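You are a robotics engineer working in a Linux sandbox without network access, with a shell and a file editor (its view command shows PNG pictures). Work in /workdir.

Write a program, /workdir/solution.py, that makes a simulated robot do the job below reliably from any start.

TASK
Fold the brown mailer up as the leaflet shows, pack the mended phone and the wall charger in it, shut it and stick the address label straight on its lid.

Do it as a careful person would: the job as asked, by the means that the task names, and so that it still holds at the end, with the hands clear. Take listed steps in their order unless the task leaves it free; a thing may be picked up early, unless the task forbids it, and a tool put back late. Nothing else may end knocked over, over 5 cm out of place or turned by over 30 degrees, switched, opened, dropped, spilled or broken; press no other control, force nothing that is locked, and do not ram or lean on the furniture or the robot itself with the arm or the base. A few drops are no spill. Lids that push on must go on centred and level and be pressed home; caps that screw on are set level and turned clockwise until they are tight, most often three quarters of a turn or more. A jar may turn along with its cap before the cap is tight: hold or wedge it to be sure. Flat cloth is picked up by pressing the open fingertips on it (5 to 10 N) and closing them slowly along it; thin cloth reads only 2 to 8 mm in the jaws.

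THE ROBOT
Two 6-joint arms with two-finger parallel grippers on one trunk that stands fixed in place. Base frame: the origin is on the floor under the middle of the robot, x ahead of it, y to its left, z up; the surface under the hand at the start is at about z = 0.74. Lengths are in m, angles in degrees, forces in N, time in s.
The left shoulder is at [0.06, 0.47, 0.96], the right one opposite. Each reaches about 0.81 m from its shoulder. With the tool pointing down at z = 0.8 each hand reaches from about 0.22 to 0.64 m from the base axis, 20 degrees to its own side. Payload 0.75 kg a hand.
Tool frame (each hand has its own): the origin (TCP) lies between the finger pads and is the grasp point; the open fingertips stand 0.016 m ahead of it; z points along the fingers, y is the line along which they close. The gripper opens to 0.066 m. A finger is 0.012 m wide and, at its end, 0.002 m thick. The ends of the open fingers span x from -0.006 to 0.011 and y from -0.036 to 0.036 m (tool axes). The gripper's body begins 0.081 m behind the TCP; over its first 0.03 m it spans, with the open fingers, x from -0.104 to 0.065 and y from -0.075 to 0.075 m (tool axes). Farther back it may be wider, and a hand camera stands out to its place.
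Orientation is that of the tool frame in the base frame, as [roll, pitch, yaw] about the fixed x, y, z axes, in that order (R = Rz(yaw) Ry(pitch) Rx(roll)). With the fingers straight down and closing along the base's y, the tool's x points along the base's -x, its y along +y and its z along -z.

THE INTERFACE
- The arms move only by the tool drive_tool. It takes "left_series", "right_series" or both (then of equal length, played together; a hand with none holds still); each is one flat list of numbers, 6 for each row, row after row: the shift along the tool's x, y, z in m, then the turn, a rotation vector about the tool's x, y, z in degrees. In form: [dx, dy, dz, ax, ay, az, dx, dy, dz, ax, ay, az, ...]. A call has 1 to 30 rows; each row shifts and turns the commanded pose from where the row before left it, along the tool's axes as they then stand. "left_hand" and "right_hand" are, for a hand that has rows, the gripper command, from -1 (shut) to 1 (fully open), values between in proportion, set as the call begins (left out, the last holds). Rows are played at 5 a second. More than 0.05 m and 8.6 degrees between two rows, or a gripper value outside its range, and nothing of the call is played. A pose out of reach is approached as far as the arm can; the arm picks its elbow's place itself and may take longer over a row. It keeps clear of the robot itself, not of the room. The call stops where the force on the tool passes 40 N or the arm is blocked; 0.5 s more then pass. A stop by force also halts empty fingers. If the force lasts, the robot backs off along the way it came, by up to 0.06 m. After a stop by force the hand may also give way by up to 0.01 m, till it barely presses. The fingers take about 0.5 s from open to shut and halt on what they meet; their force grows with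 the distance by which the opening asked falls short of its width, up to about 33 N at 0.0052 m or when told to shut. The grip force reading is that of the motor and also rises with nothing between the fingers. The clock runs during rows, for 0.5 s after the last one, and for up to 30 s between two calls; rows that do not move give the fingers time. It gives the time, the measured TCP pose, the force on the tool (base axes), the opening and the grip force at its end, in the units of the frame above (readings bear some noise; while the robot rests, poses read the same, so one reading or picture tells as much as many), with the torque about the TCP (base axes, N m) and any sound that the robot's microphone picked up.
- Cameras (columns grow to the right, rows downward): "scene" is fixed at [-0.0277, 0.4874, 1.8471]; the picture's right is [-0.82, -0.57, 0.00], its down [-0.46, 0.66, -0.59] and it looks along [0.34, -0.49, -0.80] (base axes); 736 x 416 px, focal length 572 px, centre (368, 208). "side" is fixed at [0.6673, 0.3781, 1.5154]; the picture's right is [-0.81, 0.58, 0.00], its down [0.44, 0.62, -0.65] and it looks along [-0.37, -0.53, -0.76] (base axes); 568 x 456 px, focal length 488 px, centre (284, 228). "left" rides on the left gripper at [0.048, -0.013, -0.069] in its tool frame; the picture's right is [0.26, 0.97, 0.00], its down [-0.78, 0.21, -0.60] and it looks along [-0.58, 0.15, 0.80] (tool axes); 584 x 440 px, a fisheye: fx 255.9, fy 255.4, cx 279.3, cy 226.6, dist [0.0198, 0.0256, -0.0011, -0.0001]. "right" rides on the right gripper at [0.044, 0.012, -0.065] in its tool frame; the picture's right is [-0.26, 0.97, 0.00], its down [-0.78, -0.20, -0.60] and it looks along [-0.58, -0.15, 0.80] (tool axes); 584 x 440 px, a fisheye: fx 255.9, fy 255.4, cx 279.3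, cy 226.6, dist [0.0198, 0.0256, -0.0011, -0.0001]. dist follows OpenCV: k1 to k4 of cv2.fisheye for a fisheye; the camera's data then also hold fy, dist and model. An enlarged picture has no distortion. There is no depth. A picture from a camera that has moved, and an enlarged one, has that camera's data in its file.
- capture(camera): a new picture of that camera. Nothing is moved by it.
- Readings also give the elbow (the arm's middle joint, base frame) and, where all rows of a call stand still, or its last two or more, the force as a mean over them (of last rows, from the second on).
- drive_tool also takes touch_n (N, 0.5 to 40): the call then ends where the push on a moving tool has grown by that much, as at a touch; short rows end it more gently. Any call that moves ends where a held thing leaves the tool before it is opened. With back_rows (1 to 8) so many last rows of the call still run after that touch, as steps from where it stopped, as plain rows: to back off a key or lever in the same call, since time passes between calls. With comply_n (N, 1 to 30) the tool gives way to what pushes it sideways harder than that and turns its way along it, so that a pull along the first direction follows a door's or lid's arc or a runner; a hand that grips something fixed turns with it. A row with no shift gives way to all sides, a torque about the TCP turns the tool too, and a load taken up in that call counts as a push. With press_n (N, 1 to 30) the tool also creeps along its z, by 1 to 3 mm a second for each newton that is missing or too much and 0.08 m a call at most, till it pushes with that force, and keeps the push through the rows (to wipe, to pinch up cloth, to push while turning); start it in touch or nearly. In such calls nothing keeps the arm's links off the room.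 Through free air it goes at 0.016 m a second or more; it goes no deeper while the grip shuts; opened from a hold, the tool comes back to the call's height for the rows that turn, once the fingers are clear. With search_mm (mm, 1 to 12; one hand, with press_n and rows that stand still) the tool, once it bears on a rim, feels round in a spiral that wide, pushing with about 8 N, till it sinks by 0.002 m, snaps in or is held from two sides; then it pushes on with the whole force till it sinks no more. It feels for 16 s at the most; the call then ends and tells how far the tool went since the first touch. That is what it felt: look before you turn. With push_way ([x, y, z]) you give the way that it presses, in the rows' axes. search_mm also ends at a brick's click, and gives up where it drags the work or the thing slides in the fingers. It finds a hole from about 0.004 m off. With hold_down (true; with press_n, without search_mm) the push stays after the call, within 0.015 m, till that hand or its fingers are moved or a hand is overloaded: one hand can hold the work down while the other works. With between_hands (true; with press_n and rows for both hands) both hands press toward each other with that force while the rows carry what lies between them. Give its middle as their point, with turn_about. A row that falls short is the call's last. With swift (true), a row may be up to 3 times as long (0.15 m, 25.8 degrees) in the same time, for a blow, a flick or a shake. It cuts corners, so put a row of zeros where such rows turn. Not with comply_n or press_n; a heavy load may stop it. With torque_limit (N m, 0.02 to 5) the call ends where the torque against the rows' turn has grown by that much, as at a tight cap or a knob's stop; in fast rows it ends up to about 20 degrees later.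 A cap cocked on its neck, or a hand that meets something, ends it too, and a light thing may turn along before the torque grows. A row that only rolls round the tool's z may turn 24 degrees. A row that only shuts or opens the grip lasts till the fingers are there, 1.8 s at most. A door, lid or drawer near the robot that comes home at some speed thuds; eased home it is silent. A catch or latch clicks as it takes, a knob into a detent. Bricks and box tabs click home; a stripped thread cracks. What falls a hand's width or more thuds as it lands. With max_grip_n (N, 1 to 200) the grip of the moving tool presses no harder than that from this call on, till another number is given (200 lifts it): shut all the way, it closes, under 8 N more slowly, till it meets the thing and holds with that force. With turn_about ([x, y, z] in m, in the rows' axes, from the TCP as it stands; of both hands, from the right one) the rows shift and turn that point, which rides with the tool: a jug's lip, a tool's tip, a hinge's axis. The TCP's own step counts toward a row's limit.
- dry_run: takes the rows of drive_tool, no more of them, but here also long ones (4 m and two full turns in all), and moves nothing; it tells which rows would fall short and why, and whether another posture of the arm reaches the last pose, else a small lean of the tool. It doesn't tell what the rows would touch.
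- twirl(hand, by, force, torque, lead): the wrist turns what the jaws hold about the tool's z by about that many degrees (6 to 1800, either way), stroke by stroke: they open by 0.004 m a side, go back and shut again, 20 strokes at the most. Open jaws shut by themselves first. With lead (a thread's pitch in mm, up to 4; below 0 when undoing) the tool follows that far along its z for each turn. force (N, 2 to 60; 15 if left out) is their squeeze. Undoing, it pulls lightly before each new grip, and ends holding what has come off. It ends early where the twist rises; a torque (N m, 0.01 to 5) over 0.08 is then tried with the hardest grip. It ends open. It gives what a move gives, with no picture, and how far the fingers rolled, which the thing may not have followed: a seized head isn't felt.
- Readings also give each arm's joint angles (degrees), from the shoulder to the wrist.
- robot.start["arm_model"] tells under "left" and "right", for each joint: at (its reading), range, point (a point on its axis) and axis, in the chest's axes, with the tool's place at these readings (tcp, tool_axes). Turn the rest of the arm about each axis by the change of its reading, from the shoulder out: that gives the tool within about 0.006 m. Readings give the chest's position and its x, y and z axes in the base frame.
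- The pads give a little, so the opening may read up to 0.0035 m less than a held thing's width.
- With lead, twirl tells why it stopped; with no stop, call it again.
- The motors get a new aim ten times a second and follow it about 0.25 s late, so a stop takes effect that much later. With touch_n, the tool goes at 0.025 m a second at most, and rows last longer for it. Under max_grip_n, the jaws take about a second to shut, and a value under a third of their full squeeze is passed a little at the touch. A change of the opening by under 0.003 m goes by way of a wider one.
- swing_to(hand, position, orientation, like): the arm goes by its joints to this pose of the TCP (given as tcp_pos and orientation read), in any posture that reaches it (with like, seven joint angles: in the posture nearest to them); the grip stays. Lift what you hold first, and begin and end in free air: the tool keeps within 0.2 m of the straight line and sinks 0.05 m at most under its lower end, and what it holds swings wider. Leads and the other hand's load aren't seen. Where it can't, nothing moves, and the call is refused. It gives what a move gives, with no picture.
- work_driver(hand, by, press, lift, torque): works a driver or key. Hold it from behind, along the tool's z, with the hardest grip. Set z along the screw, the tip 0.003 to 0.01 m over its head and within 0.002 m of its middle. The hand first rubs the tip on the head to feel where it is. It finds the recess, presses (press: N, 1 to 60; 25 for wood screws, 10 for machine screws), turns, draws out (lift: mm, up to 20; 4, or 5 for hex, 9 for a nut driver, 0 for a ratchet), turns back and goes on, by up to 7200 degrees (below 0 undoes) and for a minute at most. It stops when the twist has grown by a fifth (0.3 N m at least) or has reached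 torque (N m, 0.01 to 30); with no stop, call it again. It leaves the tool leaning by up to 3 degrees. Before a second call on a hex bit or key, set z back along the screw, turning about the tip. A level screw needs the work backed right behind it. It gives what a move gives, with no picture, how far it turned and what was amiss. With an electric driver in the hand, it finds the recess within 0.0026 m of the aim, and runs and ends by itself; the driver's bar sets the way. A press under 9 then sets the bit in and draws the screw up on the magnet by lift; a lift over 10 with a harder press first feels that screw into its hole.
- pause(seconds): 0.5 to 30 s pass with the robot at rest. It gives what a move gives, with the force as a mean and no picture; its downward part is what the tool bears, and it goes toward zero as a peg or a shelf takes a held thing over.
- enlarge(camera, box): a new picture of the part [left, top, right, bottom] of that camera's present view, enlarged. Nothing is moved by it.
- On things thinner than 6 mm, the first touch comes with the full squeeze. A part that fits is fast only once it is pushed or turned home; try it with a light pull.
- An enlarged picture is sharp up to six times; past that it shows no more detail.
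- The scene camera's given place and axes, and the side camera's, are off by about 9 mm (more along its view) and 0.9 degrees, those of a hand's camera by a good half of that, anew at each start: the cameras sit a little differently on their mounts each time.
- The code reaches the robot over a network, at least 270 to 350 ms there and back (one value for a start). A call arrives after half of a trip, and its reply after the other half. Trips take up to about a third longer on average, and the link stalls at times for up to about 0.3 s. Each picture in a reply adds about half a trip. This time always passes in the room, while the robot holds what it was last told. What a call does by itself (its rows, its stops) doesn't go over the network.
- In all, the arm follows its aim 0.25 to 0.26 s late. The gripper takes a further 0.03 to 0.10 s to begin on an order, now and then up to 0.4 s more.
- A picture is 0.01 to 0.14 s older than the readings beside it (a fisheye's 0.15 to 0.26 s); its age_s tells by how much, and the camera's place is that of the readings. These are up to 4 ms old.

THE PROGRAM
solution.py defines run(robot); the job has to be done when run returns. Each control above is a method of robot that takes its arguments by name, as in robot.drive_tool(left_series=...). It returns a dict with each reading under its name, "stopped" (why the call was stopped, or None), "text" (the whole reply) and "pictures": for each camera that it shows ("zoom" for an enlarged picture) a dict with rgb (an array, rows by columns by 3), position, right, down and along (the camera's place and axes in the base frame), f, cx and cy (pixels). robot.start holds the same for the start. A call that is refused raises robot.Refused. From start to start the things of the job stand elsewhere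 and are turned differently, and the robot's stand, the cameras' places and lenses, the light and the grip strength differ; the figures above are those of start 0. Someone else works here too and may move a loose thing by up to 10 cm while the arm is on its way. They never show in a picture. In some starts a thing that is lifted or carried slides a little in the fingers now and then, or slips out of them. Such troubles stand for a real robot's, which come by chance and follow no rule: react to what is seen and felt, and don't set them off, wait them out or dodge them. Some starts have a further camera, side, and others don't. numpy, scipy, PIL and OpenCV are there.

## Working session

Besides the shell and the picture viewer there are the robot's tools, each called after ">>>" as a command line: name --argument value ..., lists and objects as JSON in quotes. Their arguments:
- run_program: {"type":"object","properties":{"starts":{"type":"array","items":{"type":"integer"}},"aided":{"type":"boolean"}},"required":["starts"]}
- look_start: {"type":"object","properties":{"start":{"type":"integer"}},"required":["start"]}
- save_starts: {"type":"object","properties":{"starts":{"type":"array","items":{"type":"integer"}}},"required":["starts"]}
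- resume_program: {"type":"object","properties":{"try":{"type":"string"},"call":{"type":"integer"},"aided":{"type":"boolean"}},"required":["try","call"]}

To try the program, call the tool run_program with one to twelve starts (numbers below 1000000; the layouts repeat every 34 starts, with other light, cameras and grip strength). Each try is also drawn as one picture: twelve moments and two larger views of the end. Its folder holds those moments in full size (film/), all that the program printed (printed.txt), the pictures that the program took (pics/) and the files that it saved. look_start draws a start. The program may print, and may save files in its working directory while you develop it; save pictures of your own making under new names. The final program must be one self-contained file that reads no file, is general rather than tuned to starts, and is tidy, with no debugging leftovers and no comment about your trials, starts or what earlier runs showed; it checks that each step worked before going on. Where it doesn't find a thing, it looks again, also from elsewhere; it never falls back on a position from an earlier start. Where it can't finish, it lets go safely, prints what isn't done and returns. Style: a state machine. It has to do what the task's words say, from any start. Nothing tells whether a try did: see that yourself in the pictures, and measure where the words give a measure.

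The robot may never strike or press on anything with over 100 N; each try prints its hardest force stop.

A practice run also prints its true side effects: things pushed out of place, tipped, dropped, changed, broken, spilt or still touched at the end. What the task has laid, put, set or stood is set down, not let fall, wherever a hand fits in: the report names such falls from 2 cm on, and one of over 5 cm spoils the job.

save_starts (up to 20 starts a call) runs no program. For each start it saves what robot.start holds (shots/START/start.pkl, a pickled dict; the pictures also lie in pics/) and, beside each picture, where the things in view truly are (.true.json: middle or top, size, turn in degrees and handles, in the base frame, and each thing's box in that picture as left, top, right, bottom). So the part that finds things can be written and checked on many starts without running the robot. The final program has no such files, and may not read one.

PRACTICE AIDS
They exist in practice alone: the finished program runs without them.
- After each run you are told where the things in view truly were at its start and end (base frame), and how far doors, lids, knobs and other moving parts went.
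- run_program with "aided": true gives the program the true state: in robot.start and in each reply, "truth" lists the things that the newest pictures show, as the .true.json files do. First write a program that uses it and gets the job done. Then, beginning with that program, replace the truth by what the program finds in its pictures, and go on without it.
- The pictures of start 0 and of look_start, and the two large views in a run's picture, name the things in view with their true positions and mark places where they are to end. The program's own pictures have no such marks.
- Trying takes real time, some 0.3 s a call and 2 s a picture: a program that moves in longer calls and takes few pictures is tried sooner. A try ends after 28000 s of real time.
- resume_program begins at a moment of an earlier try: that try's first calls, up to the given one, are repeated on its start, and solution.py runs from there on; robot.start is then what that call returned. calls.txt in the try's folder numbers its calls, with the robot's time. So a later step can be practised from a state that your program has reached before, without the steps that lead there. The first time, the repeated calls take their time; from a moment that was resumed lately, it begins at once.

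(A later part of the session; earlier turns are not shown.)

```bash
cd /workdir; cat src/poses.py src/track.py
```

```text
# ---------------------------------------------------------------- hand poses in the mailer's frame

def hand(side, tip, lean=(0, 0), spin=-90, finger=None, gap=66, low=False):
    """A hand pose (mm), written for the right hand and mirrored for the left.

    lean: to where the hand leans from its tip, along u and v; spin: on which side its camera is;
    finger: the tip is that of the finger on this side; low: the tip's lowest corner counts."""
    mirror = np.array([SIGN[side], 1, 1])
    z = -unit([*np.tan(np.radians(lean)), 1]) * mirror
    R = axes(z, np.cross(-UP, np.array([cosd(spin), sind(spin), 0]) * mirror))
    p = np.array(tip, float) * mirror / 1000
    if finger is not None:
        p -= R[:, 1] * np.sign(R[:, 1] @ (np.array([*finger, 0]) * mirror)) * gap / 2000
    if low:
        p[2] += 0.005 * abs(R[2, 0]) + 0.002 * abs(R[2, 1])
    return pose(p, R)


def touching(side, name, spot, folds, lean, spin, off=0):
    """The pose that lays shut fingertips on the outer face of a panel of the right half, or off mm from it.

    Where the finger's flank would meet the panel's edge first, the tip stands that much farther off."""
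    P = panel_poses(folds)[name]
    normal, edge = -P[:3, 2], apply(P, RIM[RIM_PANEL == NAMES.index(name)])
    tip = apply(P, [spot[0] / 1000, spot[1] / 1000, 0]) * 1000
    tip += normal * (np.abs(normal @ hand('right', tip, lean, spin)[:3, :2]) @ [5, 2])
    while hand_distance(hand('right', tip, lean, spin), 0, edge).min() < 0:
        tip += normal
    return hand(side, tip + off * normal, lean, spin)


def on_card(side, u, v, lean, spin=-90):
    return hand(side, [u, v, CARD * 1000], lean, spin, low=True)


def across_ear(side, lean, z=1, v=51.3, gap=62, rock=0, u=98):
    """The open hand across a front ear, turned about the fingertip that stands v before the floor's middle."""
    turned = pose(np.array([SIGN[side] * u, -v, z]) / 1000, rot([-np.radians(lean), 0, 0]))
    return turned @ hand(side, [0, 0, 0], (rock, 0), 0, (0, 1), gap)


def tipping(grasp, a):
    """The hand that holds the front wall upright, with the floor tipped up about the back crease."""
    return pose([0, 0.103 * (1 - cosd(a)), 0.103 * sind(a)]) @ grasp


def before_front(side, a, off=0):
    """Shut fingers whose flank meets the front wall's edge."""
    return hand(side, [25, -61 - 59 * cosd(a) - off, max(6, 59 * sind(a) - 15)], (22, -5))


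def on_front(side, a):
    return touching(side, 'front', (25, -96), {'front': a}, (22, -5), -90)


def behind_back(side, a, inward=0):
    """Shut fingers under the lid, then ever nearer to the back crease as the wall goes over."""
    r = np.interp(a, [85, 135, 142], [180, 70, 50]) - inward
    lean = np.interp(a, [70, 125], [58, 20]), np.interp(a, [70, 110], [0, 10])
    return hand(side, [np.interp(a, [85, 140], [45, 10]), 51.5 + r * cosd(a) + 6 * sind(a), r * sind(a) - 3 * cosd(a)], lean)


def holding(side, front, u=45, lean=25, tilt=0):
    return hand(side, [u, -51.5 - 45 * cosd(front) + tilt / 4, 32], (lean, tilt), 180)


def on_ear(side, wall, a, off=0):
    """Shut fingers behind an ear. At a back ear they begin low, lest the wall lean in, and lean away from the lid's wing."""
    if a < 0:
        return pose([0, -WALLS[wall] * 0.05 * sind(a), 0]) @ on_ear(side, wall, 0, off)
    folds = {'front': 90, 'back': np.interp(a, [90, 165], [88, 66]), f'right {wall} ear': a}
    if wall == 'front':
        return touching(side, 'right front ear', (118, -77), folds, (53, np.interp(a, [60, 120], [0, -10])), -100, off)
    lean = np.interp(a, [0, 130], [50, 42]), np.interp(a, [0, 45, 90], [0, -12, -20])
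    return touching(side, 'right back ear', (120, np.interp(a, [30, 90], [70, 77])), folds, lean, -88, off)


def on_back(side, a, off=0):
    return touching(side, 'right wing', (97, 135), {'back': a}, (55, 5), -90, off)


def under_side(side, u):
    return hand(side, [u, -12, 22], (50, 0))


def on_side(side, a, off=0):
    lean, spin = np.interp(a, [25, 45, 70, 92], [50, 42, 32, 22]), np.interp(a, [45, 70, 92], [-90, -45, 30])
    return touching(side, 'right inner', (186, -12), {'right outer': a}, (lean, 0), spin, off)


def astride_side(side, u, z, lean, gap):
    return hand(side, [u, -8, z], (lean, -6), 90, (-1, 0), gap)


def on_roof(side, outer, top, inner, off=0):
    """The open hand's inner finger on an inner wall that is bent over already."""
    tip = apply(panel_poses({'right outer': outer, 'right top': top, 'right inner': inner})['right inner'], [0.186, 0, -off / 1000])
    return astride_side(side, tip[0] * 1000, tip[2] * 1000, 16, 48)


def on_rim(side, z, u=79.5, outer=90):
    wall = lambda a: panel_poses({f'{side} outer': a})[f'{side} outer']
    return wall(outer) @ inv(wall(90)) @ hand(side, [u, -8, z], (0, -12), 0)


def on_wing(side, lid, start, reach, a, off=0):
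    """Shut fingers behind a wing, in the end so far from its crease; the lid and the back wall give way to their push."""
    forward = start < 40
    folds = {'back': np.interp(a, [80, 130], [85 + 6 * forward, 84]), 'lid': lid + np.interp(a, [70, 140], [10 * forward, -8]), 'right wing': a}
    return touching(side, 'right wing', (77 + np.interp(a, [45, 100], [40, reach]), 155), folds, (55, np.interp(a, [60, 150], [0, -25])), -90, off)


def pinching_tuck(side, back, lid, tuck):
    frame = lambda **folds: panel_poses({'back': back, **folds})['tuck']
    tip = apply(frame(), [0, 0.246, CARD / 2]) * 1000
    return frame(lid=lid, tuck=tuck) @ inv(frame()) @ hand(side, [20, *tip[1:]], (20, 4), 180)


def steadying(side, z):
    return hand(side, [86, 0, z], (42, 0), 0, gap=60, low=True)


def lid_spot(r, lid, tuck=0):
    """A spot (mm) on the outside of the tuck flap, r beyond its crease, or on the lid if r is below zero."""
    poses = panel_poses({'back': np.interp(lid, [-45, -30], [85, 89]), 'lid': lid, 'tuck': tuck})
    return apply(poses['tuck' if r > 0 else 'lid'], [0.02, 0.2102 + r / 1000, 0]) * 1000


def behind_lid(side, lid, r, lean, off=0):
    """The open hand's far finger behind the lid, r from the tuck flap's crease."""
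    tip = max(lid_spot(-r, lid), lid_spot(0, lid) - r * np.array([0, sind(lean), cosd(lean)]), key=lambda p: p[1])
    return hand(side, tip + [0, off, 0], (10, lean), 180, (0, 1))


def astride_lid(side, lid, tuck, a, b):
    """One finger on the lid and one on the tuck flap, a and b from their crease: the pose and the opening."""
    A, B = lid_spot(-a, lid), lid_spot(b, lid, tuck)
    gap = np.linalg.norm(A - B)
    return hand(side, A, (10, np.degrees(np.arcsin((B[2] - A[2]) / gap))), 180, (0, 1), gap), gap / 1000


def on_lid(side, lid, lean=0, gap=66):
    return hand(side, lid_spot(-47, lid), (10, lean), 180, (0, 1), gap)


def gripping(lean, z):
    """The right hand across the middle of a thing that lies with its length along u."""
    return hand('right', [0, 0, z], (lean, 0), 180)


def pinching_label(swing, spin, back=0, up=0):
    """The left hand at the near end of the label, in the label's frame; it may swing about its closing line."""
    T = hand('left', [0, -28 - back, up], (0, -50), spin)
    return T @ pose(R=rot([0, np.radians(swing), 0]))


LABEL_SPOT = pose([0.016, 0, 0.061])
WATCHING = LABEL_SPOT @ hand('right', [55, 50, 75], (35, 25), 180)
LABEL_GRIPS = ((0, 0), (0, 180), (20, 0), (-20, 180), (40, 0), (-40, 180), (-40, 0), (40, 180))


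def laying(grip, a, up=0, back=0):
    """The hand that holds the label by its near end, with its far end on the lid and a degrees between them."""
    return LABEL_SPOT @ pinching_label(*grip, 66 * cosd(a) - 65 + back, 66 * sind(a) + up)


def label_in_fingers(grip):
    """The label's frame in that of the hand, once it stands straight out from the fingers."""
    return inv(pinching_label(*grip)) @ pose([0, -0.028, 0], rot([np.radians(-40), 0, 0])) @ pose([0, 0.028, 0])


def on_label(u=0, v=25, z=0):
    return LABEL_SPOT @ hand('right', [u, v, z], (25, 28), 180, low=True)


def dabbing(v, z=0):
    return LABEL_SPOT @ hand('right', [0, v, z], (0, 0), -90)

# ---------------------------------------------------------------- following the mailer

RANGES = {'front': (0, 112), 'back': (0, 100), 'lid': (-70, 96), 'tuck': (-10, 120), 'outer': (0, 96), 'ear': (-45, 120), 'wing': (-10, 120)}
SIDE_SHAPES = ((0, 0, 0), (52, 38, 70), (90, 90, 90))   # flat, sprung open and locked: outer wall, top and inner wall
CHAIN = ('outer', 'top', 'inner')
ROLLED = (*CHAIN, 'front ear', 'back ear')
ANGLES = slice(3, 3 + len(NAMES))


def locked(folds):
    """The creases that rolled sides keep as they are."""
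    rolled = [s for s in SIDES if min(folds[f'{s} outer'], folds[f'{s} inner']) > 80]
    return [f'{s} {part}' for s in rolled for part in ROLLED] + ['front', 'back'] * bool(rolled)


class Fit:
    """A guess at the mailer's place and folds and at the cameras' poses, held against pictures.

    x: the place (m, m, degrees), the angles and a correction for each camera; doubt: how far x may be from its start."""

    def __init__(self, pictures, box, folds, near):
        cameras = [np.repeat([0.0006, 0.002], 3) * (1 if near is None else 0.5 if p.name == near else 2) for p in pictures]
        angles = [0.7 if folds[name] == 0 or name in locked(folds) and name not in WALLS else 6 for name in NAMES]
        self.pictures, self.doubt = pictures, np.r_[0.01, 0.01, 4, angles, np.ravel(cameras)]
        self.scales = [p.f[0] / 1000 / max(0.13, apart(p.T, box)[0]) for p in pictures]
        self.x = self.start = np.r_[where(box), [folds[name] for name in NAMES], np.zeros(6 * len(pictures))]

    def but(self, changes):
        other = copy.copy(self)
        other.x, other.start, other.doubt = self.x.copy(), self.start.copy(), self.doubt.copy()
        for name, value in changes.items():
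            k = slice(3) if name == 'place' else 3 + NAMES.index(name)
            other.x[k] = other.start[k] = value
            other.doubt[k] = self.doubt[k] if name == 'place' else 8 if value else 0.7
        return other

    @property
    def box(self):
        return on_table(*self.x[:3])

    @property
    def folds(self):
        return dict(zip(NAMES, self.x[ANGLES].tolist()))

    def views(self):
        """Each picture with its camera where this guess has it, and its pixels per millimetre at the mailer."""
        for p, d, scale in zip(self.pictures, self.x[ANGLES.stop:].reshape(-1, 6), self.scales):
            view = copy.copy(p)
            view.T = p.T @ nudge(d)
            yield view, scale

    def refined(self, *reaches):
        """The guess moved till its edges lie on those of the pictures, sought within these millimetres."""
        fit = copy.copy(self)
        for reach in reaches:
            J, error, scale, weight = fit.misfit(reach)
            step = np.zeros(len(fit.x))
            for k in range(5):
                w = weight * (1 + ((error + J @ step) / np.maximum(1, scale / (1.5 + k))) ** 2) ** -2 / np.maximum(2, scale / 1.5) ** 2
                H = J.T @ (J * w[:, None]) + np.diag(fit.doubt ** -2.)
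                step = -np.linalg.solve(H, J.T @ (w * error) + (fit.x - fit.start) / fit.doubt ** 2)
            fit.x = fit.x + step
        return fit

    def misfit(self, reach):
        """For each edge point found: how its error changes with x, that error, the pixels searched and its weight."""
        box, folds, parts = self.box, self.folds, []
        frames = box @ np.array(list(panel_poses(folds).values()))
        hinges = np.array([(apply(T, p.pivot), T[:3, :3] @ p.axis) for T, p in zip(frames, PANELS.values())])
        hinges[0] = apply(box, HEEL), -box[:3, 0]
        for i, (view, scale) in enumerate(self.views()):
            pixels = int(np.clip(reach * scale, 3, 20))
            edges = match_edges(view, box, folds, pixels)
            X, normal, target, panel, strength = (values[edges.strength > 0] for values in edges)
            error, slope = edge_errors(view, X, normal, target)
            turns = np.radians(np.cross(X, slope) @ hinges[:, 1].T - slope @ np.cross(hinges[:, 1], hinges[:, 0]).T)
            J = np.zeros((len(X), len(self.x)))
            J[:, :2], J[:, 2] = slope[:, :2], np.radians(np.cross(X - box[:3, 3], slope)[:, 2])
            J[:, ANGLES] = turns * CARRIES[panel]
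            slope = slope @ view.T[:3, :3]
            J[:, ANGLES.stop + 6 * i:][:, :6] = -np.hstack([slope, np.cross(apply(inv(view.T), X), slope)])
            parts.append((J, error, np.full(len(X), pixels), strength))
        return map(np.concatenate, zip(*parts))

    def edges(self, reach=1.5):
        """For each panel, how many of its edge points are in view, and how many of them are found."""
        counts = np.zeros((2, len(NAMES)))
        for view, scale in self.views():
            edges = match_edges(view, self.box, self.folds, int(np.clip(reach * scale + 1, 3, 20)))
            counts += [np.bincount(edges.panel, weights, len(NAMES)) for weights in (None, np.minimum(1.5 * edges.strength, 1))]
        return counts

    def areas(self):
        """For each panel, how many square centimetres of it the pictures show as bare table, and how many as card."""
        outlines, areas = [apply(self.box @ T, OUTLINES[name]) for name, T in panel_poses(self.folds).items()], np.zeros((2, len(NAMES)))
        for view, scale in self.views():
            drawn, middles = np.zeros(view.small.shape, np.uint8), apply(inv(view.T), [X.mean(0) for X in outlines])
            for k in np.argsort(-np.linalg.norm(middles, axis=1)):
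                if middles[k, 2] > 0:
                    cv2.fillPoly(drawn, [np.int32(view.pixels(outlines[k]).clip(-999, 2000) * 4)], int(k) + 1, shift=3)
            areas += [np.bincount(drawn[sign * view.small > 0.5], None, len(NAMES) + 1)[1:] / (5 * scale) ** 2 for sign in (-1, 1)]
        return areas

    def cover(self):
        return self.areas().sum(1) @ [-2.5, 1.2]

    def score(self, reach=1.5):
        return self.edges(reach).sum(1) @ [-0.4, 1] + self.cover()

    def borne_out(self, crease='floor', few=10):
        """The share of edge points that are found on what a crease carries; it is low also where only few are in view."""
        shown, found = self.edges()[:, CARRIES[:, NAMES.index(crease)]].sum(1)
        return found / (shown + few)

    def others(self, crease):
        """Guesses with other angles of one crease."""
        guesses = [self.but({crease: a}) for a in np.arange(*RANGES[crease.split()[-1]], 6 if crease in ('back', 'lid') else 9)]
        if crease == 'back':
            return [g.but({'floor': 0}) for g in guesses] + [self.but({'back': a, 'floor': a}) for a in (16, 22, 28, 34, 40)]
        if crease.endswith('outer'):
            return guesses + [self.but({crease.replace('outer', part): a for part, a in zip(CHAIN, shape)}) for shape in SIDE_SHAPES]
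        return guesses

    def scanned(self, crease, named):
        """The best guess over all angles of one crease. A crease that was not expected to change needs plainer proof."""
        guesses, k = self.others(crease), 3 + NAMES.index(crease)
        scores = np.array([g.score(3) for g in guesses])
        peaks = np.flatnonzero(scores == ndimage.maximum_filter1d(scores, 3))
        rivals = [guesses[i].refined(6, 3, 2) for i in peaks[np.argsort(-scores[peaks])[:2]]]
        rivals = [g for g in rivals if named or g.borne_out(crease) > 0.55]
        return max([self] + rivals, key=lambda g: g.score() - (6 if named else 16) * min(1, abs(g.x[k] - self.x[k]) / 15))

    def mended(self, creases):
        """The guess with the named creases scanned, and those whose panels the pictures speak against."""
        fit = self
        for k, crease in enumerate(NAMES):
            if crease.split()[-1] in RANGES and (crease.endswith('outer') or crease not in locked(fit.folds)):
                shown, found, bare, covered = np.vstack([fit.edges(), fit.areas()])[:, CARRIES[:, k]].sum(1)
                if crease in creases or found + 3 < 0.7 * shown or bare > 0.1 * covered + 2:
                    fit = fit.scanned(crease, crease in creases)
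        return fit

    def searched(self, step, turns):
        """Guesses moved, by up to three steps and by these turns, to where this shape covers card and no table."""
        round_about = lambda fit, step, n, turns: [fit.but({'place': fit.x[:3] + d}) for d in grid(*[step * np.arange(-n, n + 1)] * 2, turns)]
        for fit in sorted(round_about(self, step, 3, turns), key=Fit.cover)[-len(turns):]:
            for shift, turn in ((0.014, 7), (0.007, 3), (0.005, 2)):
                fit = max(round_about(fit, shift, 1, (-turn, 0, turn)), key=Fit.cover)
            yield fit


def track(pictures, box, folds, creases, near):
    """The fit of the mailer to the pictures; the named creases may have any angle, and the near hand's picture counts most."""
    starts = [Fit(pictures, box, folds, near)]
    if 10 < folds['back'] < 50:
        starts = [starts[0].but({'floor': a}) for a in (0, folds['back'])]
    best = lambda guesses: max(guesses, key=Fit.score)
    fit = best(start.refined(10, 7, 4, 3, 2) for start in starts)
    if fit.borne_out() < 0.6:
        fit = best([fit] + [guess.refined(10, 7, 4, 3, 2) for start in starts for guess in start.searched(0.035, (-20, 0, 20))])
    fit = fit.mended(creases)
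    if fit.borne_out() < 0.4:
        fit = best([fit] + [guess.refined(10, 7, 4, 3, 2).mended(creases) for guess in starts[0].searched(0.04, range(-100, 101, 25))])
    return fit.refined(2)
```

```bash
cd /workdir; cat src/sight.py src/card.py; cp -r src src_ctx17
```

```text
# ---------------------------------------------------------------- seeing

# Hand poses from which a hand's camera looks at the blank: tip (mm), lean, spin.
VIEWS = (((260, 60, 190), (0, -15), -90), ((150, 10, 150), (45, 0), -90), ((110, 130, 160), (30, -30), -90),
         ((0, 70, 150), (40, -15), -140), ((70, 90, 150), (20, 5), 180), ((130, 60, 210), (5, -20), 185),
         ((120, 30, 150), (10, 10), -90), ((40, 30, 160), (20, -25), -20), ((110, 50, 150), (10, -5), 35),
         ((60, 40, 220), (25, -10), -60))
# How far off joints, arm base, hand camera and fixed camera may be.
ARM_DOUBT = np.r_[np.radians([1.5, 1, 1, 3, 2, 4]), [0.003] * 3, np.radians([0.4] * 3), [0.005] * 3, np.radians([0.5] * 3)]
CAMERA_DOUBT = np.r_[0.008, 0.008, 0.015, np.radians([0.9] * 3)]


class Sight(Bench):
    """Finds the true places of cameras, hands and things."""

    def __init__(self, robot):
        super().__init__(robot)
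        self.cameras = robot.start['pictures']
        self.fixed = [name for name in self.cameras if name not in SIDES]
        self.nominal = {name: camera_pose(data) for name, data in self.cameras.items()}
        for side, arm in self.arm.items():
            self.nominal[side] = inv(arm.measured @ TIP) @ self.nominal[side]
        self.mount, self.trusted, self.chance = dict(self.nominal), [], np.random.default_rng(0)

    def eye(self, name, q=None):
        return self.arm[name].true(q) @ self.mount[name] if name in SIDES else self.mount[name]

    def picture(self, name, data):
        q = self.arm[name].q if name in SIDES else None
        picture = Picture(data, self.eye(name, q), np.vstack([STAND_BALLS] + [arm.balls() for arm in self.arm.values()]))
        picture.name, picture.q = name, q
        return picture

    def capture(self, name):
        return self.picture(name, self.robot.capture(camera=name)['pictures'][name])

    def close_up(self, name, X):
        """A fixed camera's enlarged picture of these points."""
        whole = self.picture(name, self.cameras[name])
        px, size = whole.pixels(X), np.array(whole.clear.shape[::-1])
        half = size / 2 * np.clip(((np.ptp(px, axis=0) + 30) / size).max(), 0.25, 0.9)
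        middle = np.clip((px.min(0) + px.max(0)) / 2, half, size - half)
        box = np.r_[middle - half, middle + half].astype(int).tolist()
        return self.picture(name, self.robot.enlarge(camera=name, box=box)['pictures']['zoom'])

    def share_in_view(self, name, X):
        picture = self.picture(name, self.cameras[name])
        return picture.read(picture.free, picture.pixels(X)).mean()

    def tour(self):
        """Pictures of the blank and its surroundings from all cameras, with the hands high above the table."""
        frame = on_table(np.clip(self.box[0, 3], 0.29, 0.33), np.clip(self.box[1, 3], -0.12, 0.08), -90)
        card, pictures, best = card_points(self.box, {}), [], dict.fromkeys(self.fixed, -1)
        self.park(*SIDES)
        for side in SIDES:
            for T in [frame @ hand(side, *view) for view in VIEWS] + [self.parking(side)]:
                if self.arm[side].ease(T[None])[0] > 3:
                    self.travel(side, T, OPEN)
                    pictures.append(self.capture(side))
                for name in self.fixed:
                    share = self.share_in_view(name, card)
                    if share > best[name] + 0.2:
                        best[name] = share
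                        pictures += [self.capture(name), self.close_up(name, card)]
        return pictures

    def adjust(self, x):
        """Take these corrections for the blank, the arms and the cameras."""
        self.box = on_table(*x[:3])
        for (side, arm), d in zip(self.arm.items(), x[3:39].reshape(2, 18) * ARM_DOUBT):
            shoulder = pose(arm.chain.points[1])
            arm.offset, arm.base = d[:6], shoulder @ nudge(d[6:12]) @ inv(shoulder)
            self.mount[side] = self.nominal[side] @ nudge(d[12:])
        for name, d in zip(self.fixed, x[39:].reshape(-1, 6) * CAMERA_DOUBT):
            self.mount[name] = self.nominal[name] @ nudge(d)

    def calibrate(self, pictures):
        """Find the corrections under which all pictures show the blank in one place. Gives how many of a hand's do, at least."""
        x = np.r_[where(self.box), np.zeros(36 + 6 * len(self.fixed))]
        self.adjust(x)
        for p in pictures:
            turn_to_blank(p, self.box)
        for reaches in ((14, 10, 7, 5, 3, 3), (7, 5, 3, 3), (4, 3, 3)):
            fits = []
            for p in pictures:
                H, count = fit_to_blank(p, self.box, reaches)
                doubt = 4 * np.linalg.inv(H) + np.diag(np.repeat([0.0003, 0.001], 3) ** 2)
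                if count > 40:
                    fits.append((p, inv(self.box) @ p.T, np.linalg.inv(np.linalg.cholesky(doubt))))

            def misfits(x):
                self.adjust(x)
                return np.array([W @ deviation(self.box @ T, self.eye(p.name, p.q)) for p, T, W in fits]).reshape(-1, 6)

            def residuals(x):
                r = misfits(x)
                return np.r_[(r / (1 + np.sum(r * r, 1, keepdims=True) / 25) ** 0.4).ravel(), x[3:]]
            x = least_squares(residuals, x, x_scale=np.r_[0.003, 0.003, 0.5, np.ones(len(x) - 3)], max_nfev=25).x
            agree = np.linalg.norm(misfits(x), axis=1) < 8
            for p in pictures:
                p.T = self.eye(p.name, p.q)
        sound = Counter(fit[0].name for ok, fit in zip(agree, fits) if ok)
        self.trusted = [name for name in self.fixed if sound[name]]
        return min(sound[side] for side in SIDES)

    def pictures_of(self, X):
        """Pictures from the hands' cameras, and from the fixed ones that have the points in view."""
        return [self.capture(side) for side in SIDES] + [self.close_up(c, X) for c in self.trusted if self.share_in_view(c, X) > 0.25]

    def pictures_past(self, X):
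        """Such pictures, without what the mailer hides of the points."""
        return [p.mask_mailer(self.box, self.folds, X.mean(0)) for p in self.pictures_of(X)]

    def peek(self, X, shown=None):
        """One more picture, if a hand is free: from where its camera best sees the points X, or what shown gives for an eye."""
        frame, views = on_table(*X.mean(0)[:2], -90), []
        masked = lambda picture: picture if shown else picture.mask_mailer(self.box, self.folds, X.mean(0))
        for side, arm in self.arm.items():
            if side == self.holder or arm.force.any() or arm.load or arm.T[2, 3] < TABLE + 0.02:
                continue
            for T in (frame @ hand(side, *view) for view in VIEWS):
                if arm.ease(T[None])[0] > 3 and self.spare(T, arm.gap, self.obstacles(side), None) > 0.03:
                    balls = np.vstack([arm.balls(arm.posture(T)), self.arm[OTHER[side]].balls()])
                    blind = masked(Picture(self.cameras[side], T @ self.mount[side], balls))
                    Y = shown(blind.T[:3, 3]) if shown else X
                    C = apply(inv(blind.T), Y)
                    worth = blind.read(blind.free, blind.pixels(Y)) @ (C[:, 2].clip(0) ** 2 / np.linalg.norm(C, axis=1) ** 3)
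                    views.append((worth * self.chance.uniform(0.75, 1), side, T))
        if not views:
            return []
        _, side, T = max(views, key=lambda view: view[0])
        home = self.arm[side].goal
        self.travel(side, T)
        picture = self.capture(side)
        self.travel(side, home)
        return [masked(picture)]

    def look(self, *creases, near=None, closely=False):
        """Find the mailer's place and folds anew. The named creases may have any angle; closely: they have to be seen well."""
        pictures = self.pictures_of(card_points(self.box, self.folds))
        fit = track(pictures, self.box, self.folds, creases, near)
        for crease in ('floor',) + creases * closely:
            def shown(eye):
                X, _, _, panels, _ = edges_in_view(self.folds, apply(inv(self.box), eye))
                return apply(self.box, X[CARRIES[panels, NAMES.index(crease)]])
            if fit.borne_out(crease) < 0.4:
                print('  peek', crease, round(fit.borne_out(crease), 2))  #dev
                pictures += self.peek(self.box[None, :3, 3], shown)
                fit = track(pictures, self.box, self.folds, creases, near)
        self.looked(pictures, fit, creases, near)  #dev
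        if fit.borne_out() < 0.34:
            raise Trouble('the mailer is not seen plainly')
        self.box, self.folds = fit.box, {name: a * (abs(a) > 3.5) for name, a in fit.folds.items()}
        self.folds.update({name: 90 for name in locked(self.folds) if name not in WALLS})
        self.notice(pictures)

    def notice(self, pictures):
        """Where bare table shows in place of a loose thing, seek that round about."""
        for name, last in list(self.room.things.items()):
            if name in TOPS and any(p.at(p.table, top_points(name, last, 0.6)).mean() > 0.6 for p in pictures):
                spot = top_of(name, last)[:3, 3]
                T, plain = seek([p.mask_mailer(self.box, self.folds, spot) for p in pictures], name, self.room.around(name, 0.15))
                print('  notice', name, where(T) * [1e3, 1e3, 1], round(plain, 2))  #dev
                if plain > PLAIN:
                    self.room.note(name, T)

    def search(self, name, pictures, allowed, places, found=(None, -1)):
        """Seek a thing in the pictures, and look at these places from above till it is plain."""
        for place in [None, *places]:
            if place is not None:
                pictures += self.peek(top_points('label', on_table(*place[:2], 0, -0.05), 1.5))
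            found = plainest([found, seek(pictures, name, allowed)])
            self.found(name, pictures, *found)  #dev
            if found[1] > PLAIN:
                return found[0]
        raise Trouble(f'the {name} is not found')

    def find(self, name):
        """The pose of a loose thing on the table, seen anew."""
        last = self.room.things[name]
        pictures = self.pictures_past(top_points(name, last))
        T, plain = fit_face(pictures, name, top_of(name, last))
        self.found(name, pictures, T, plain)  #dev
        if plain < 1.5 * PLAIN:
            round_about = where(last) + [(0, 0, 0), (0, 0.07, 0), (0, -0.07, 0), (-0.07, 0, 0)]
            T = self.search(name, pictures, self.room.around(name, 0.2), round_about, (T, plain))
        return self.room.note(name, T)

# ---------------------------------------------------------------- the mailer
# Its frame lies under the middle of its floor: u to the right, v to the back, z up.

CARD = 0.0026
WALLS = {'back': 1, 'front': -1}
HEEL = np.array([0, 0.0515, 0])
Panel = namedtuple('Panel', 'parent pivot axis outline')


def panel(parent, pivot, axis, outline):
    outline = np.array(outline) / 1000
    if cv2.contourArea(np.float32(outline), True) < 0:
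        outline = outline[::-1]
    return Panel(parent, np.array([*np.divide(pivot, 1000), CARD / 2]), np.array([*axis, 0.]), outline)


def cut_blank():
    """The panels as they lie flat (mm), each with the crease that joins it to its parent."""
    whole = lambda half: half + [(-u, v) for u, v in half[::-1]]
    panels = {
        'floor': panel(None, (0, 0), (1, 0), whole([(88.3, -51.5), (88.3, 51.5)])),
        'front': panel('floor', (0, -51.5), (-1, 0), whole(
            [(0.01, -100.3), (5.1, -101.7), (8.8, -105.4), (10.2, -110.4), (85, -110.4), (85, -51.5)])),
        'back': panel('floor', (0, 51.5), (1, 0), whole([(85, 51.5), (85, 110.6)])),
        'lid': panel('back', (0, 110.6), (1, 0), whole([(77, 110.6), (77, 210.2)])),
        'tuck': panel('lid', (0, 210.2), (1, 0), whole(
            [(72.1, 210.2), (72.1, 240.7), (70.5, 249), (65.7, 256.3), (58.5, 261), (50, 262.7)]))}
    ear = [(85, 107.8), (107.7, 106.7), (131.5, 92.7), (131.5, 59.2), (127.3, 55), (85, 54.5)]
    flaps = (
        ('outer', 'floor', 88.3, [(88.3, -51.5), (93, -52.8), (147.3, -52.8), (147.3, 52.8), (93, 52.8), (88.3, 51.5)]),
        ('top', '{} outer', 147.3, [(147.3, -48.6), (154.1, -48.6), (154.1, 48.6), (147.3, 48.6)]),
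        ('inner', '{} top', 154.1, [(154.1, -48.6), (209.6, -45.5), (209.6, -9.1), (212.6, -7), (212.6, 7), (209.6, 9.1),
                                    (209.6, 45.5), (154.1, 48.6)]),
        ('front ear', 'front', 85, [(u, -v) for u, v in ear]),
        ('back ear', 'back', 85, ear),
        ('wing', 'lid', 77, [(77, 203.3), (126.3, 186.2), (126.3, 155), (115, 136.7), (101.5, 122.7), (91.5, 117), (77, 113.7)]))
    for side, sign in SIGN.items():
        for name, parent, crease, outline in flaps:
            panels[f'{side} {name}'] = panel(parent.format(side), (sign * crease, 0), (0, -sign), [(sign * u, v) for u, v in outline])
    return panels


PANELS = cut_blank()
NAMES = list(PANELS)
CREASES = NAMES[1:]
SLOTS = [np.array([(s * 78.8, -10.9), (s * 78.8, 10.9), (s * 83.4, 10.9), (s * 83.4, -10.9)][::s]) / 1000 for s in (-1, 1)]


def carries(crease, name):
    return name is not None and (name == crease or carries(crease, PANELS[name].parent))


def panel_poses(folds):
    """Where each panel is, in the mailer's frame, when the creases are folded by these angles.

    The floor's angle is that by which it is tipped up about the back crease."""
    R = rot([-np.radians(folds.get('floor', 0.)), 0, 0])
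    poses = {'floor': pose(HEEL - R @ HEEL, R)}
    for name in CREASES:
        p = PANELS[name]
        R = rot(p.axis * np.radians(folds.get(name, 0.)))
        poses[name] = poses[p.parent] @ pose(p.pivot - R @ p.pivot, R)
    return poses


def along_outline(outline, step):
    """Points along a polygon, and the outward direction at each."""
    points, outward = [], []
    for a, b in zip(outline, np.roll(outline, -1, 0)):
        n = int(round(np.linalg.norm(b - a) / step))
        points += [a + (b - a) * (k + 0.5) / n for k in range(n)]
        outward += [unit(b - a)[::-1] * [1, -1]] * n
    return np.array(points), np.array(outward)


def rim_samples():
    """Points round all panels: the panel, the place, the outward direction and the crease (0 at a cut edge)."""
    rows = []
    for k, (name, own) in enumerate(PANELS.items()):
        joins = [c for c in CREASES if name in (c, PANELS[c].parent)]
        for outline in [own.outline] + SLOTS * (name == 'floor'):
            for xy, out in zip(*along_outline(outline, 0.005)):
                on = [c for c in joins if abs((xy - PANELS[c].pivot[:2]) @ PANELS[c].axis[1::-1]) < 1e-4]
                rows.append([k, *xy, 0, *out, 0, NAMES.index(on[0]) if on else 0])
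    rows = np.array(rows)
    return rows[:, 0].astype(int), rows[:, 1:4], rows[:, 4:7], rows[:, 7].astype(int)


RIM_PANEL, RIM, RIM_OUT, RIM_CREASE = rim_samples()
BOUNDS = np.array([((p.outline.max(0) + p.outline.min(0)) / 2, np.ptp(p.outline, axis=0) / 2) for p in PANELS.values()])
CARRIES = np.array([[carries(c, name) for c in NAMES] for name in NAMES])
OUTLINES = {name: np.insert(along_outline(p.outline, 0.005)[0], 2, CARD / 2, 1) for name, p in PANELS.items()}


def inside(outline, xy):
    a, b, x, y = outline.T, np.roll(outline, -1, 0).T, xy[:, :1], xy[:, 1:2]
    return (((a[1] > y) != (b[1] > y)) & (x < a[0] + (y - a[1]) * (b[0] - a[0]) / (b[1] - a[1] + 1e-12))).sum(1) % 2 == 1


def panel_fill(name):
    outline = PANELS[name].outline
    xy = grid(*[np.arange(a + 0.006, b, 0.012) for a, b in zip(outline.min(0), outline.max(0))])
    xy = np.vstack([xy[inside(outline, xy)], RIM[RIM_PANEL == NAMES.index(name), :2][::2]])
    return np.column_stack([xy, np.full(len(xy), CARD / 2)])


FILL = {name: panel_fill(name) for name in NAMES}


def card_points(box, folds):
    return np.vstack([apply(box @ T, FILL[name]) for name, T in panel_poses(folds).items()])


def edges_in_view(folds, eye):
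    """The edges that an eye sees: points, outward directions, directions along them, panels, and the points of the outline."""
    frames = np.array(list(panel_poses(folds).values()))
    eyes = np.einsum('kji,kj->ki', frames[:, :3, :3], eye - frames[:, :3, 3])
    faces = CARD * (eyes[:, 2] > CARD / 2)
    R = frames[RIM_PANEL, :3, :3]
    X = np.einsum('nij,nj->ni', R, RIM + faces[RIM_PANEL, None] * UP) + frames[RIM_PANEL, :3, 3]
    far = np.linalg.norm(eye - X, axis=1)
    bent = np.array([True] + [abs(folds.get(c, 0)) > 45 for c in CREASES])
    seen = ((np.abs(eyes[RIM_PANEL, 2]) > 0.12 * far) | (RIM_CREASE == 0)) & bent[RIM_CREASE]
    L = X @ frames[:, :3, :3] - np.einsum('kj,kji->ki', frames[:, :3, 3], frames[:, :3, :3])[:, None]
    t = (faces[:, None] - L[..., 2]) / (eyes[:, 2:] - L[..., 2] + 1e-12)
    hits = L[..., :2] + t[..., None] * (eyes[:, None, :2] - L[..., :2])
    near = (t * far > 0.001) & (t < 1) & (np.abs(hits - BOUNDS[:, None, 0]) < BOUNDS[:, None, 1]).all(2)
    for k in np.flatnonzero(near.any(1)):
        behind = np.flatnonzero(seen & near[k] & (RIM_PANEL != k))
        seen[behind[inside(PANELS[NAMES[k]].outline, hits[k, behind])]] = False
    out = np.einsum('nij,nj->ni', R[seen], RIM_OUT[seen])
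    X, normal, panels = X[seen], R[seen, :, 2], RIM_PANEL[seen]
    thickness = (CARD - 2 * faces[panels]) * (np.sum(out * (eye - X), 1) > 0) * (RIM_CREASE[seen] == 0)
    return X, out, np.cross(out, normal), panels, X + thickness[:, None] * normal
```

```bash
cd /workdir; cat src/dev5.py src/eyes5.py src/run5.py; cat /tmp/t3.py; cat /tmp/t1.py; cat tools/looks.py; sed -n 1,40p src/base.py
```

```text
import pickle,zlib,time,traceback,sys
np.set_printoptions(precision=1,suppress=True,linewidth=170)
_out=[]; _print=print
def print(*a): _out.append(' '.join(str(x) for x in a))
SHORT={'back wall':'back','front wall':'front','tuck flap':'tuck','lid':'lid'}
for _n in SIDES: SHORT.update({_n+' '+a:_n+' '+b for a,b in (('outer wall','outer'),('wall top','top'),('inner wall','inner'),('front ear','front ear'),('back ear','back ear'),('lid wing','wing'))})
LONG={'phone':'mended phone','charger':'wall charger','label':'address label'}
def abbr(k): return k.replace('left ','L').replace('right ','R').replace('front ear','fear').replace('back ear','bear')
class Spy:
    def __init__(s,robot):
        s.r=robot; s.start=robot.start; s.Refused=robot.Refused; s.truth={}; s.when={}; s.n=0; s.t=0; s.note(robot.start); s.snaps={}; s.looks=[]; s.log=[]
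        if 'arm_model' not in s.start: s.start={**s.start,**pickle.loads(zlib.decompress(RESUME[2]))}
    def note(s,r):
        for t in r.get('truth') or []: n=t['name'].replace('brown mailer ',''); s.truth[n]=t; s.when[n]=s.n
        if 't' in r: s.t=r['t']
        for k in r:
            if 'sound' in k or 'heard' in k: print(f'  #{s.n} SOUND',r[k])
        if r.get('stopped'): print(f'  #{s.n} STOP',r['stopped'][:90])
    def __getattr__(s,n):
        def f(**k):
            r=getattr(s.r,n)(**k); s.n+=1; s.note(r); s.log.append((s.n,n,k,{a:b for a,b in r.items() if a not in('pictures','text','truth')})); return r
        return f
    def ang(s,since=-1): return {SHORT[k]:v['now'] for k,v in s.truth.items() if k in SHORT and s.when[k]>=since}
    def box(s):
        m=s.truth['brown mailer']; A=[];Bp=[]; last=max(s.when[n] for n in s.truth if n in SHORT or n=='brown mailer')
        for n,t in s.truth.items():
            if s.when[n]<last: continue
            sg=-1 if 'left' in n else 1; n=n.replace('left ','').replace('right ','')
            c={'outer wall':(88.3,0),'back wall':(0,51.5),'front wall':(0,-51.5)}.get(n)
            if c: A.append((sg*c[0]/1000,(51.5-(51.5-c[1])*cosd(m['tilt']))/1000)); Bp.append(t['pivot'][:2])
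            if n=='brown mailer': A.append((0,.0515*(1-cosd(m['tilt'])))); Bp.append(t['centre'][:2])
        if len(A)<3: return on_table(*m['centre'][:2],m['yaw'])
        A=np.array(A)@[1,1j];Bp=np.array(Bp)@[1,1j]; a=np.angle(np.sum((Bp-Bp.mean())*np.conj(A-A.mean()))); t=Bp.mean()-A.mean()*np.exp(1j*a)
        return on_table(t.real,t.imag,np.degrees(a))
    def thing(s,n): t=s.truth[LONG[n]]; return on_table(*t['centre'][:2],t['yaw'])
_Job=Job
class Job(_Job):
    def __init__(s,robot):
        _Job.__init__(s,robot); s.D=np.eye(4); s.shown={}; s.now='survey'
        if RESUME:
            d=pickle.loads(zlib.decompress(RESUME[1])); robot.n=RESUME[0]; robot.truth=d.pop('truth'); robot.when=dict.fromkeys(robot.truth,0); robot.note(robot.start)
            for h,a in d.pop('arms').items(): s.arm[h].__dict__.update(a)
            things=d.pop('things'); s.__dict__.update(d); s.room=Room(*s.relief); s.room.things=things
        s.aided=bool(robot.truth)
    def snap(s):
        if s.room: s.robot.snaps[s.robot.n]=zlib.compress(pickle.dumps({**{k:v for k,v in s.__dict__.items() if k not in ('arm','robot','room','cameras')},'truth':s.robot.truth,'things':s.room.things,
            'arms':{h:{k:v for k,v in a.__dict__.items() if k!='chain'} for h,a in s.arm.items()}}))
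    def picture(s,name,data):
        p=_Job.picture(s,name,data); p.n=s.robot.n;  p.meta={k:v for k,v in data.items() if k!='rgb'}; return p
    def keep(s,kind,P,**k):
        r=s.robot; t={'box':s.D@r.box(),'folds':r.ang(),'fresh':list(r.ang(P[0].n)),'things':{n:r.truth.get(l) for n,l in LONG.items()},'D':s.D,'tilt':r.truth['brown mailer']['tilt']} if s.aided else None
        r.looks.append(dict(kind=kind,state=s.now,pics=[(p.n,p.name,p.q,p.T,np.float32(p.balls),p.meta) for p in P],box=s.box,folds=dict(s.folds),truth=t,holder=s.holder,
            things=dict(s.room.things) if s.room else {},hands={h:(a.T,a.gap) for h,a in s.arm.items()},**k))
    def calibrate(s,P):
        n=_Job.calibrate(s,P)
        if s.aided: s.D=s.box@inv(s.robot.box())
        print('cal',n,s.trusted,(where(s.box)-where(inv(s.D)@s.box))*[1e3,1e3,1]); s.keep('cal',P); return n
    def st(s,tag='',*hs):
        o=''; r=s.robot; s.snap()
        for h in hs or SIDES:
            a=s.arm[h]; g=(inv(s.box)@a.goal)[:3,3]*1000; p=(inv(s.box)@a.T)[:3,3]*1000
            o+=f" {h[0]} {p[0]:.0f},{p[1]:.0f},{p[2]:.0f} e({p[0]-g[0]:.0f},{p[1]-g[1]:.0f},{p[2]-g[2]:.0f}) g{a.gap*1000:.1f}/{a.squeeze:.0f}"
        print(f" #{r.n} {abbr(tag)}{o}",s.news())
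    def news(s):
        if not s.aided: return ''
        r=s.robot; D=where(inv(s.box)@s.D@r.box())*[1e3,1e3,1]; tilt=r.truth['brown mailer']['tilt']; new={k:v for k,v in r.ang().items() if abs(v-s.shown.get(k,0))>2}; s.shown.update(new)
        return (f"box({D[0]:.0f},{D[1]:.0f},{D[2]:.0f}{',t%d'%tilt if tilt else ''}) " if abs(D).max()>1.5 or tilt else '')+' '.join(f"{abbr(k)}={v:.0f}" for k,v in new.items())
    def looked(s,P,fit,creases,near):
        s.keep('look',P,creases=creases,near=near,fit=(fit.box,fit.folds)); r=s.robot; b=fit.borne_out(); o=''
        mv=where(inv(s.box)@fit.box)*[1e3,1e3,1]
        if np.abs(mv/[4,4,2]).max()>1: o+=f' mv({mv[0]:.0f},{mv[1]:.0f},{mv[2]:.0f})'
        o+=''.join(f" {abbr(k)}>{v:.0f}"+(f'/{fit.borne_out(k):.1f}' if k in creases and len(creases)<9 else '') for k,v in fit.folds.items() if abs(v-s.folds[k])>6 or k in creases and len(creases)<9)
        if s.aided:
            d=where(inv(s.D@r.box())@fit.box)*[1e3,1e3,1]; bad={abbr(k):(round(fit.folds[k]),round(v)) for k,v in r.ang(P[0].n).items() if abs(fit.folds[k]-v)>(13 if k.split()[-1] in('top','inner') else 7)}
            if np.abs(d/[3,3,1.3]).max()>1: o+=f' OFF({d[0]:.0f},{d[1]:.0f},{d[2]:.1f})'
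            if bad: o+=f' BAD{bad}'
        if o or b<.5: print(f'  #{r.n} look{len(r.looks)-1} b{b:.2f}'+o)
    def found(s,name,P,T,plain,kind='find',due=None):
        s.keep(kind,P,name=name,T=T,due=due); o=''
        if due is not None: d=deviation(due,T); o+=f' due{np.r_[d[:3]*1000,np.degrees(d[3:])]}'
        if s.aided and LONG[name] in s.robot.truth:
            t=s.robot.truth[LONG[name]]; d=apply(inv(T)@s.D,t['centre'])*1000; o+=f" err({d[0]:.0f},{d[1]:.0f},{d[2]:.0f},{(t['yaw']-where(inv(s.D)@T)[2]+90)%180-90:.1f})"
            if kind in('stuck','packed'): o+=f" inbox{apply(inv(s.robot.box()),t['centre'])*1000} {t['yaw']-where(s.robot.box())[2]:.1f} t{t['tilt']}"
        print(f'  #{s.robot.n} {kind}{len(s.robot.looks)-1} {name} {where(T)*[1e3,1e3,1]} c{plain:.2f}'+o)
def _wrap(name):
    f=getattr(Job,name)
    def g(s):
        if name!='recover': s.now=name; s.snap(); print(f'== #{s.robot.n} t{s.robot.t:.0f} {name}')
        if name==STOP: raise SystemExit
        try: return f(s)
        except (Trouble,s.robot.Refused) as e: print('  !!',[(x.name,x.lineno) for x in traceback.extract_tb(e.__traceback__)][1:4],s.news()); raise
    setattr(Job,name,g)
for _n in 'survey clear_table crease_front crease_back stand_front stand_back fold_ears fold_sides fold_wings fold_tuck pack shut take_label lay_label press_label recover'.split(): _wrap(_n)
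if RESUME: Job.survey=lambda s:START or s.now
_Room=Room.__init__
def _room(s,table,heights,things): _Room(s,table,heights,things); JOBS[-1].relief=table,np.float16(heights),copy.deepcopy(things)
Room.__init__=_room; JOBS=[]; _ji=Job.__init__
def _jinit(s,robot): JOBS.append(s); _ji(s,robot)
Job.__init__=_jinit; _run=run
def run(robot):
    robot=Spy(robot)
    try: _run(robot); print(f'== #{robot.n} t{robot.t:.0f} end',{abbr(k):round(v) for k,v in robot.ang().items()})
    except SystemExit: pass
    except Exception: print([(f.name,f.lineno) for f in traceback.extract_tb(sys.exc_info()[2])][1:],repr(sys.exc_info()[1])[:200])
    finally:
        keep={k:v for k,v in robot.start.items() if k in('arm_model','chest position')}; keep['pictures']={c:{**v,'rgb':v['rgb']*0} for c,v in JOBS[-1].cameras.items()}
        pickle.dump((robot.log,robot.looks),open('log.pkl','wb')); pickle.dump((robot.snaps,zlib.compress(pickle.dumps(keep))),open('snaps.pkl','wb')); open('out.txt','w').write('\n'.join(_out)+'\n')
exec(open('/workdir/tools/env.py').read()); import zlib,re
np.set_printoptions(precision=0,suppress=True)
for d in sorted(glob.glob('/workdir/runs/08[69]_start*')):
    txt=open(d+'/out.txt').read(); m=re.search(r' #(\d+) lid 28 ',txt)
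    if not m: continue
    n1=int(m.group(1)); log,looks=pickle.load(open(d+'/log.pkl','rb')); snaps,keep=pickle.load(open(d+'/snaps.pkl','rb'))
    st=pickle.loads(zlib.decompress(keep)); L=[l for l in looks if l['pics'][0][0]<n1 and l['kind']=='look'][-1]; box=L['fit'][0]; n0=L['pics'][-1][0]
    dd=pickle.loads(zlib.decompress(snaps[n1])); a=Arm('left',{**start(0),**st}); a.offset,a.base=dd['arms']['left']['offset'],dd['arms']['left']['base']; o=''
    for n in (n0+1,n0+2,n1):
        a.read([x for x in log if x[0]==n][0][3]); o+=f' {(inv(box)@a.T)[:3,3]*1000}'
    o+=' back '+' '.join(f"{l['truth']['folds']['back']:.0f}/{l['fit'][1]['back']:.0f}" for l in looks if l['pics'][0][0]>n1 and l['kind']=='look' and 'back' in l['truth']['fresh'] and l['truth']['folds']['lid']>80)
    print(d[-11:],o,txt.count('SOUND'))
exec(open('/workdir/tools/looks.py').read())
np.set_printoptions(precision=1)
L=looks('086_start10')
for i in (108,109,110,114):
  for noside in (0,1):
    l=L[i]; P=pics(l,noside); t=time.time(); f=track(P,l['box'],snapped(l['folds']),l['creases'],l['near']); print(i,noside,len(P),len(l['creases']),diff(l,f.box,f.folds,6),round(f.borne_out(),2),round(time.time()-t), where(inv(l['box'])@l['truth']['box'])*[1e3,1e3,1])
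exec(open('/workdir/tools/snap.py').read())
_L={}
def looks(run):
    if run not in _L:
        log,L=pickle.load(open(f'/workdir/runs/{run}/log.pkl','rb'))
        files=sorted((f for f in glob.glob(f'/workdir/runs/{run}/pics/*.png') if not os.path.basename(f).startswith('000')),key=lambda f:int(os.path.basename(f).split('_')[0]))
        F=dict(zip([n for n,c,a,r in log if c in('capture','enlarge')],files))
        for i,l in enumerate(L): l['files']=[F.get(p[0]) for p in l['pics']]; l['run']=run; l['i']=i; l['n']=l['pics'][-1][0]
        _L[run]=L
    return _L[run]
def pics(l,noside=False):
    P=[]
    for (n,name,q,T,balls,meta),f in zip(l['pics'],l['files']):
        if noside and name=='side': continue
        raw=cv2.imread(f)[...,::-1]; p=Picture({**meta,'rgb':raw},T,balls); p.name,p.q,p.raw=name,q,raw; P.append(p)
    return P
def true_state(l):
    t=l['truth']; f={**l['folds'],**t['folds'],'floor':t['tilt']*(t['tilt']>4)}; return t['box'],f
def abbr(k): return k.replace('left ','L').replace('right ','R').replace('front ear','fear').replace('back ear','bear')
def draw(fit,scale=1):
    ims=[]
    for v,s in fit.views():
        im=cv2.resize(v.raw,None,fx=scale,fy=scale,interpolation=cv2.INTER_CUBIC).astype(np.float32); im[...,1]+=25*(1.-cv2.resize(v.clear,None,fx=scale,fy=scale)); im=np.clip(im,0,255).astype(np.uint8)
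        e=match_edges(v,fit.box,fit.folds,int(np.clip(1.5*s+1,3,20)))
        for q,w in zip(v.pixels(e.X),e.strength): cv2.circle(im,tuple(((q.clip(-9,3000)+.5)*scale).astype(int)),1,(0,255,0) if w>.3 else (255,0,0),-1)
        ims.append(tag(im,v.name))
    return ims
def diff(l,box,folds,tol=4):
    B,F=true_state(l); d=where(inv(B)@box)*[1e3,1e3,1]
    return d,{abbr(k):(round(folds[k]),round(F[k])) for k in l['truth']['fresh']+['floor'] if abs(folds[k]-F[k])>tol}
def snapped(F): return {k:0 if abs(v)<3.5 else v for k,v in F.items()}
import copy
from collections import Counter, namedtuple
from contextlib import suppress
from functools import partial
from itertools import product

import cv2
import numpy as np
from scipy import ndimage
from scipy.optimize import least_squares
from scipy.spatial import cKDTree
from scipy.spatial.transform import Rotation

SIDES = ('left', 'right')
BOTH = SIDES[::-1]
OTHER = {'left': 'right', 'right': 'left'}
SIGN = {'left': -1, 'right': 1}
TABLE = 0.74
UP = np.array([0., 0., 1.])


class Trouble(Exception):
    """A step did not work out."""


class Slipped(Trouble):
    """What a hand held has left it."""


class Blocked(Trouble):
    """A hand has stayed far from its goal."""


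    """Things have been rearranged, so the step has to begin anew."""


# ---------------------------------------------------------------- geometry

def unit(v):
```

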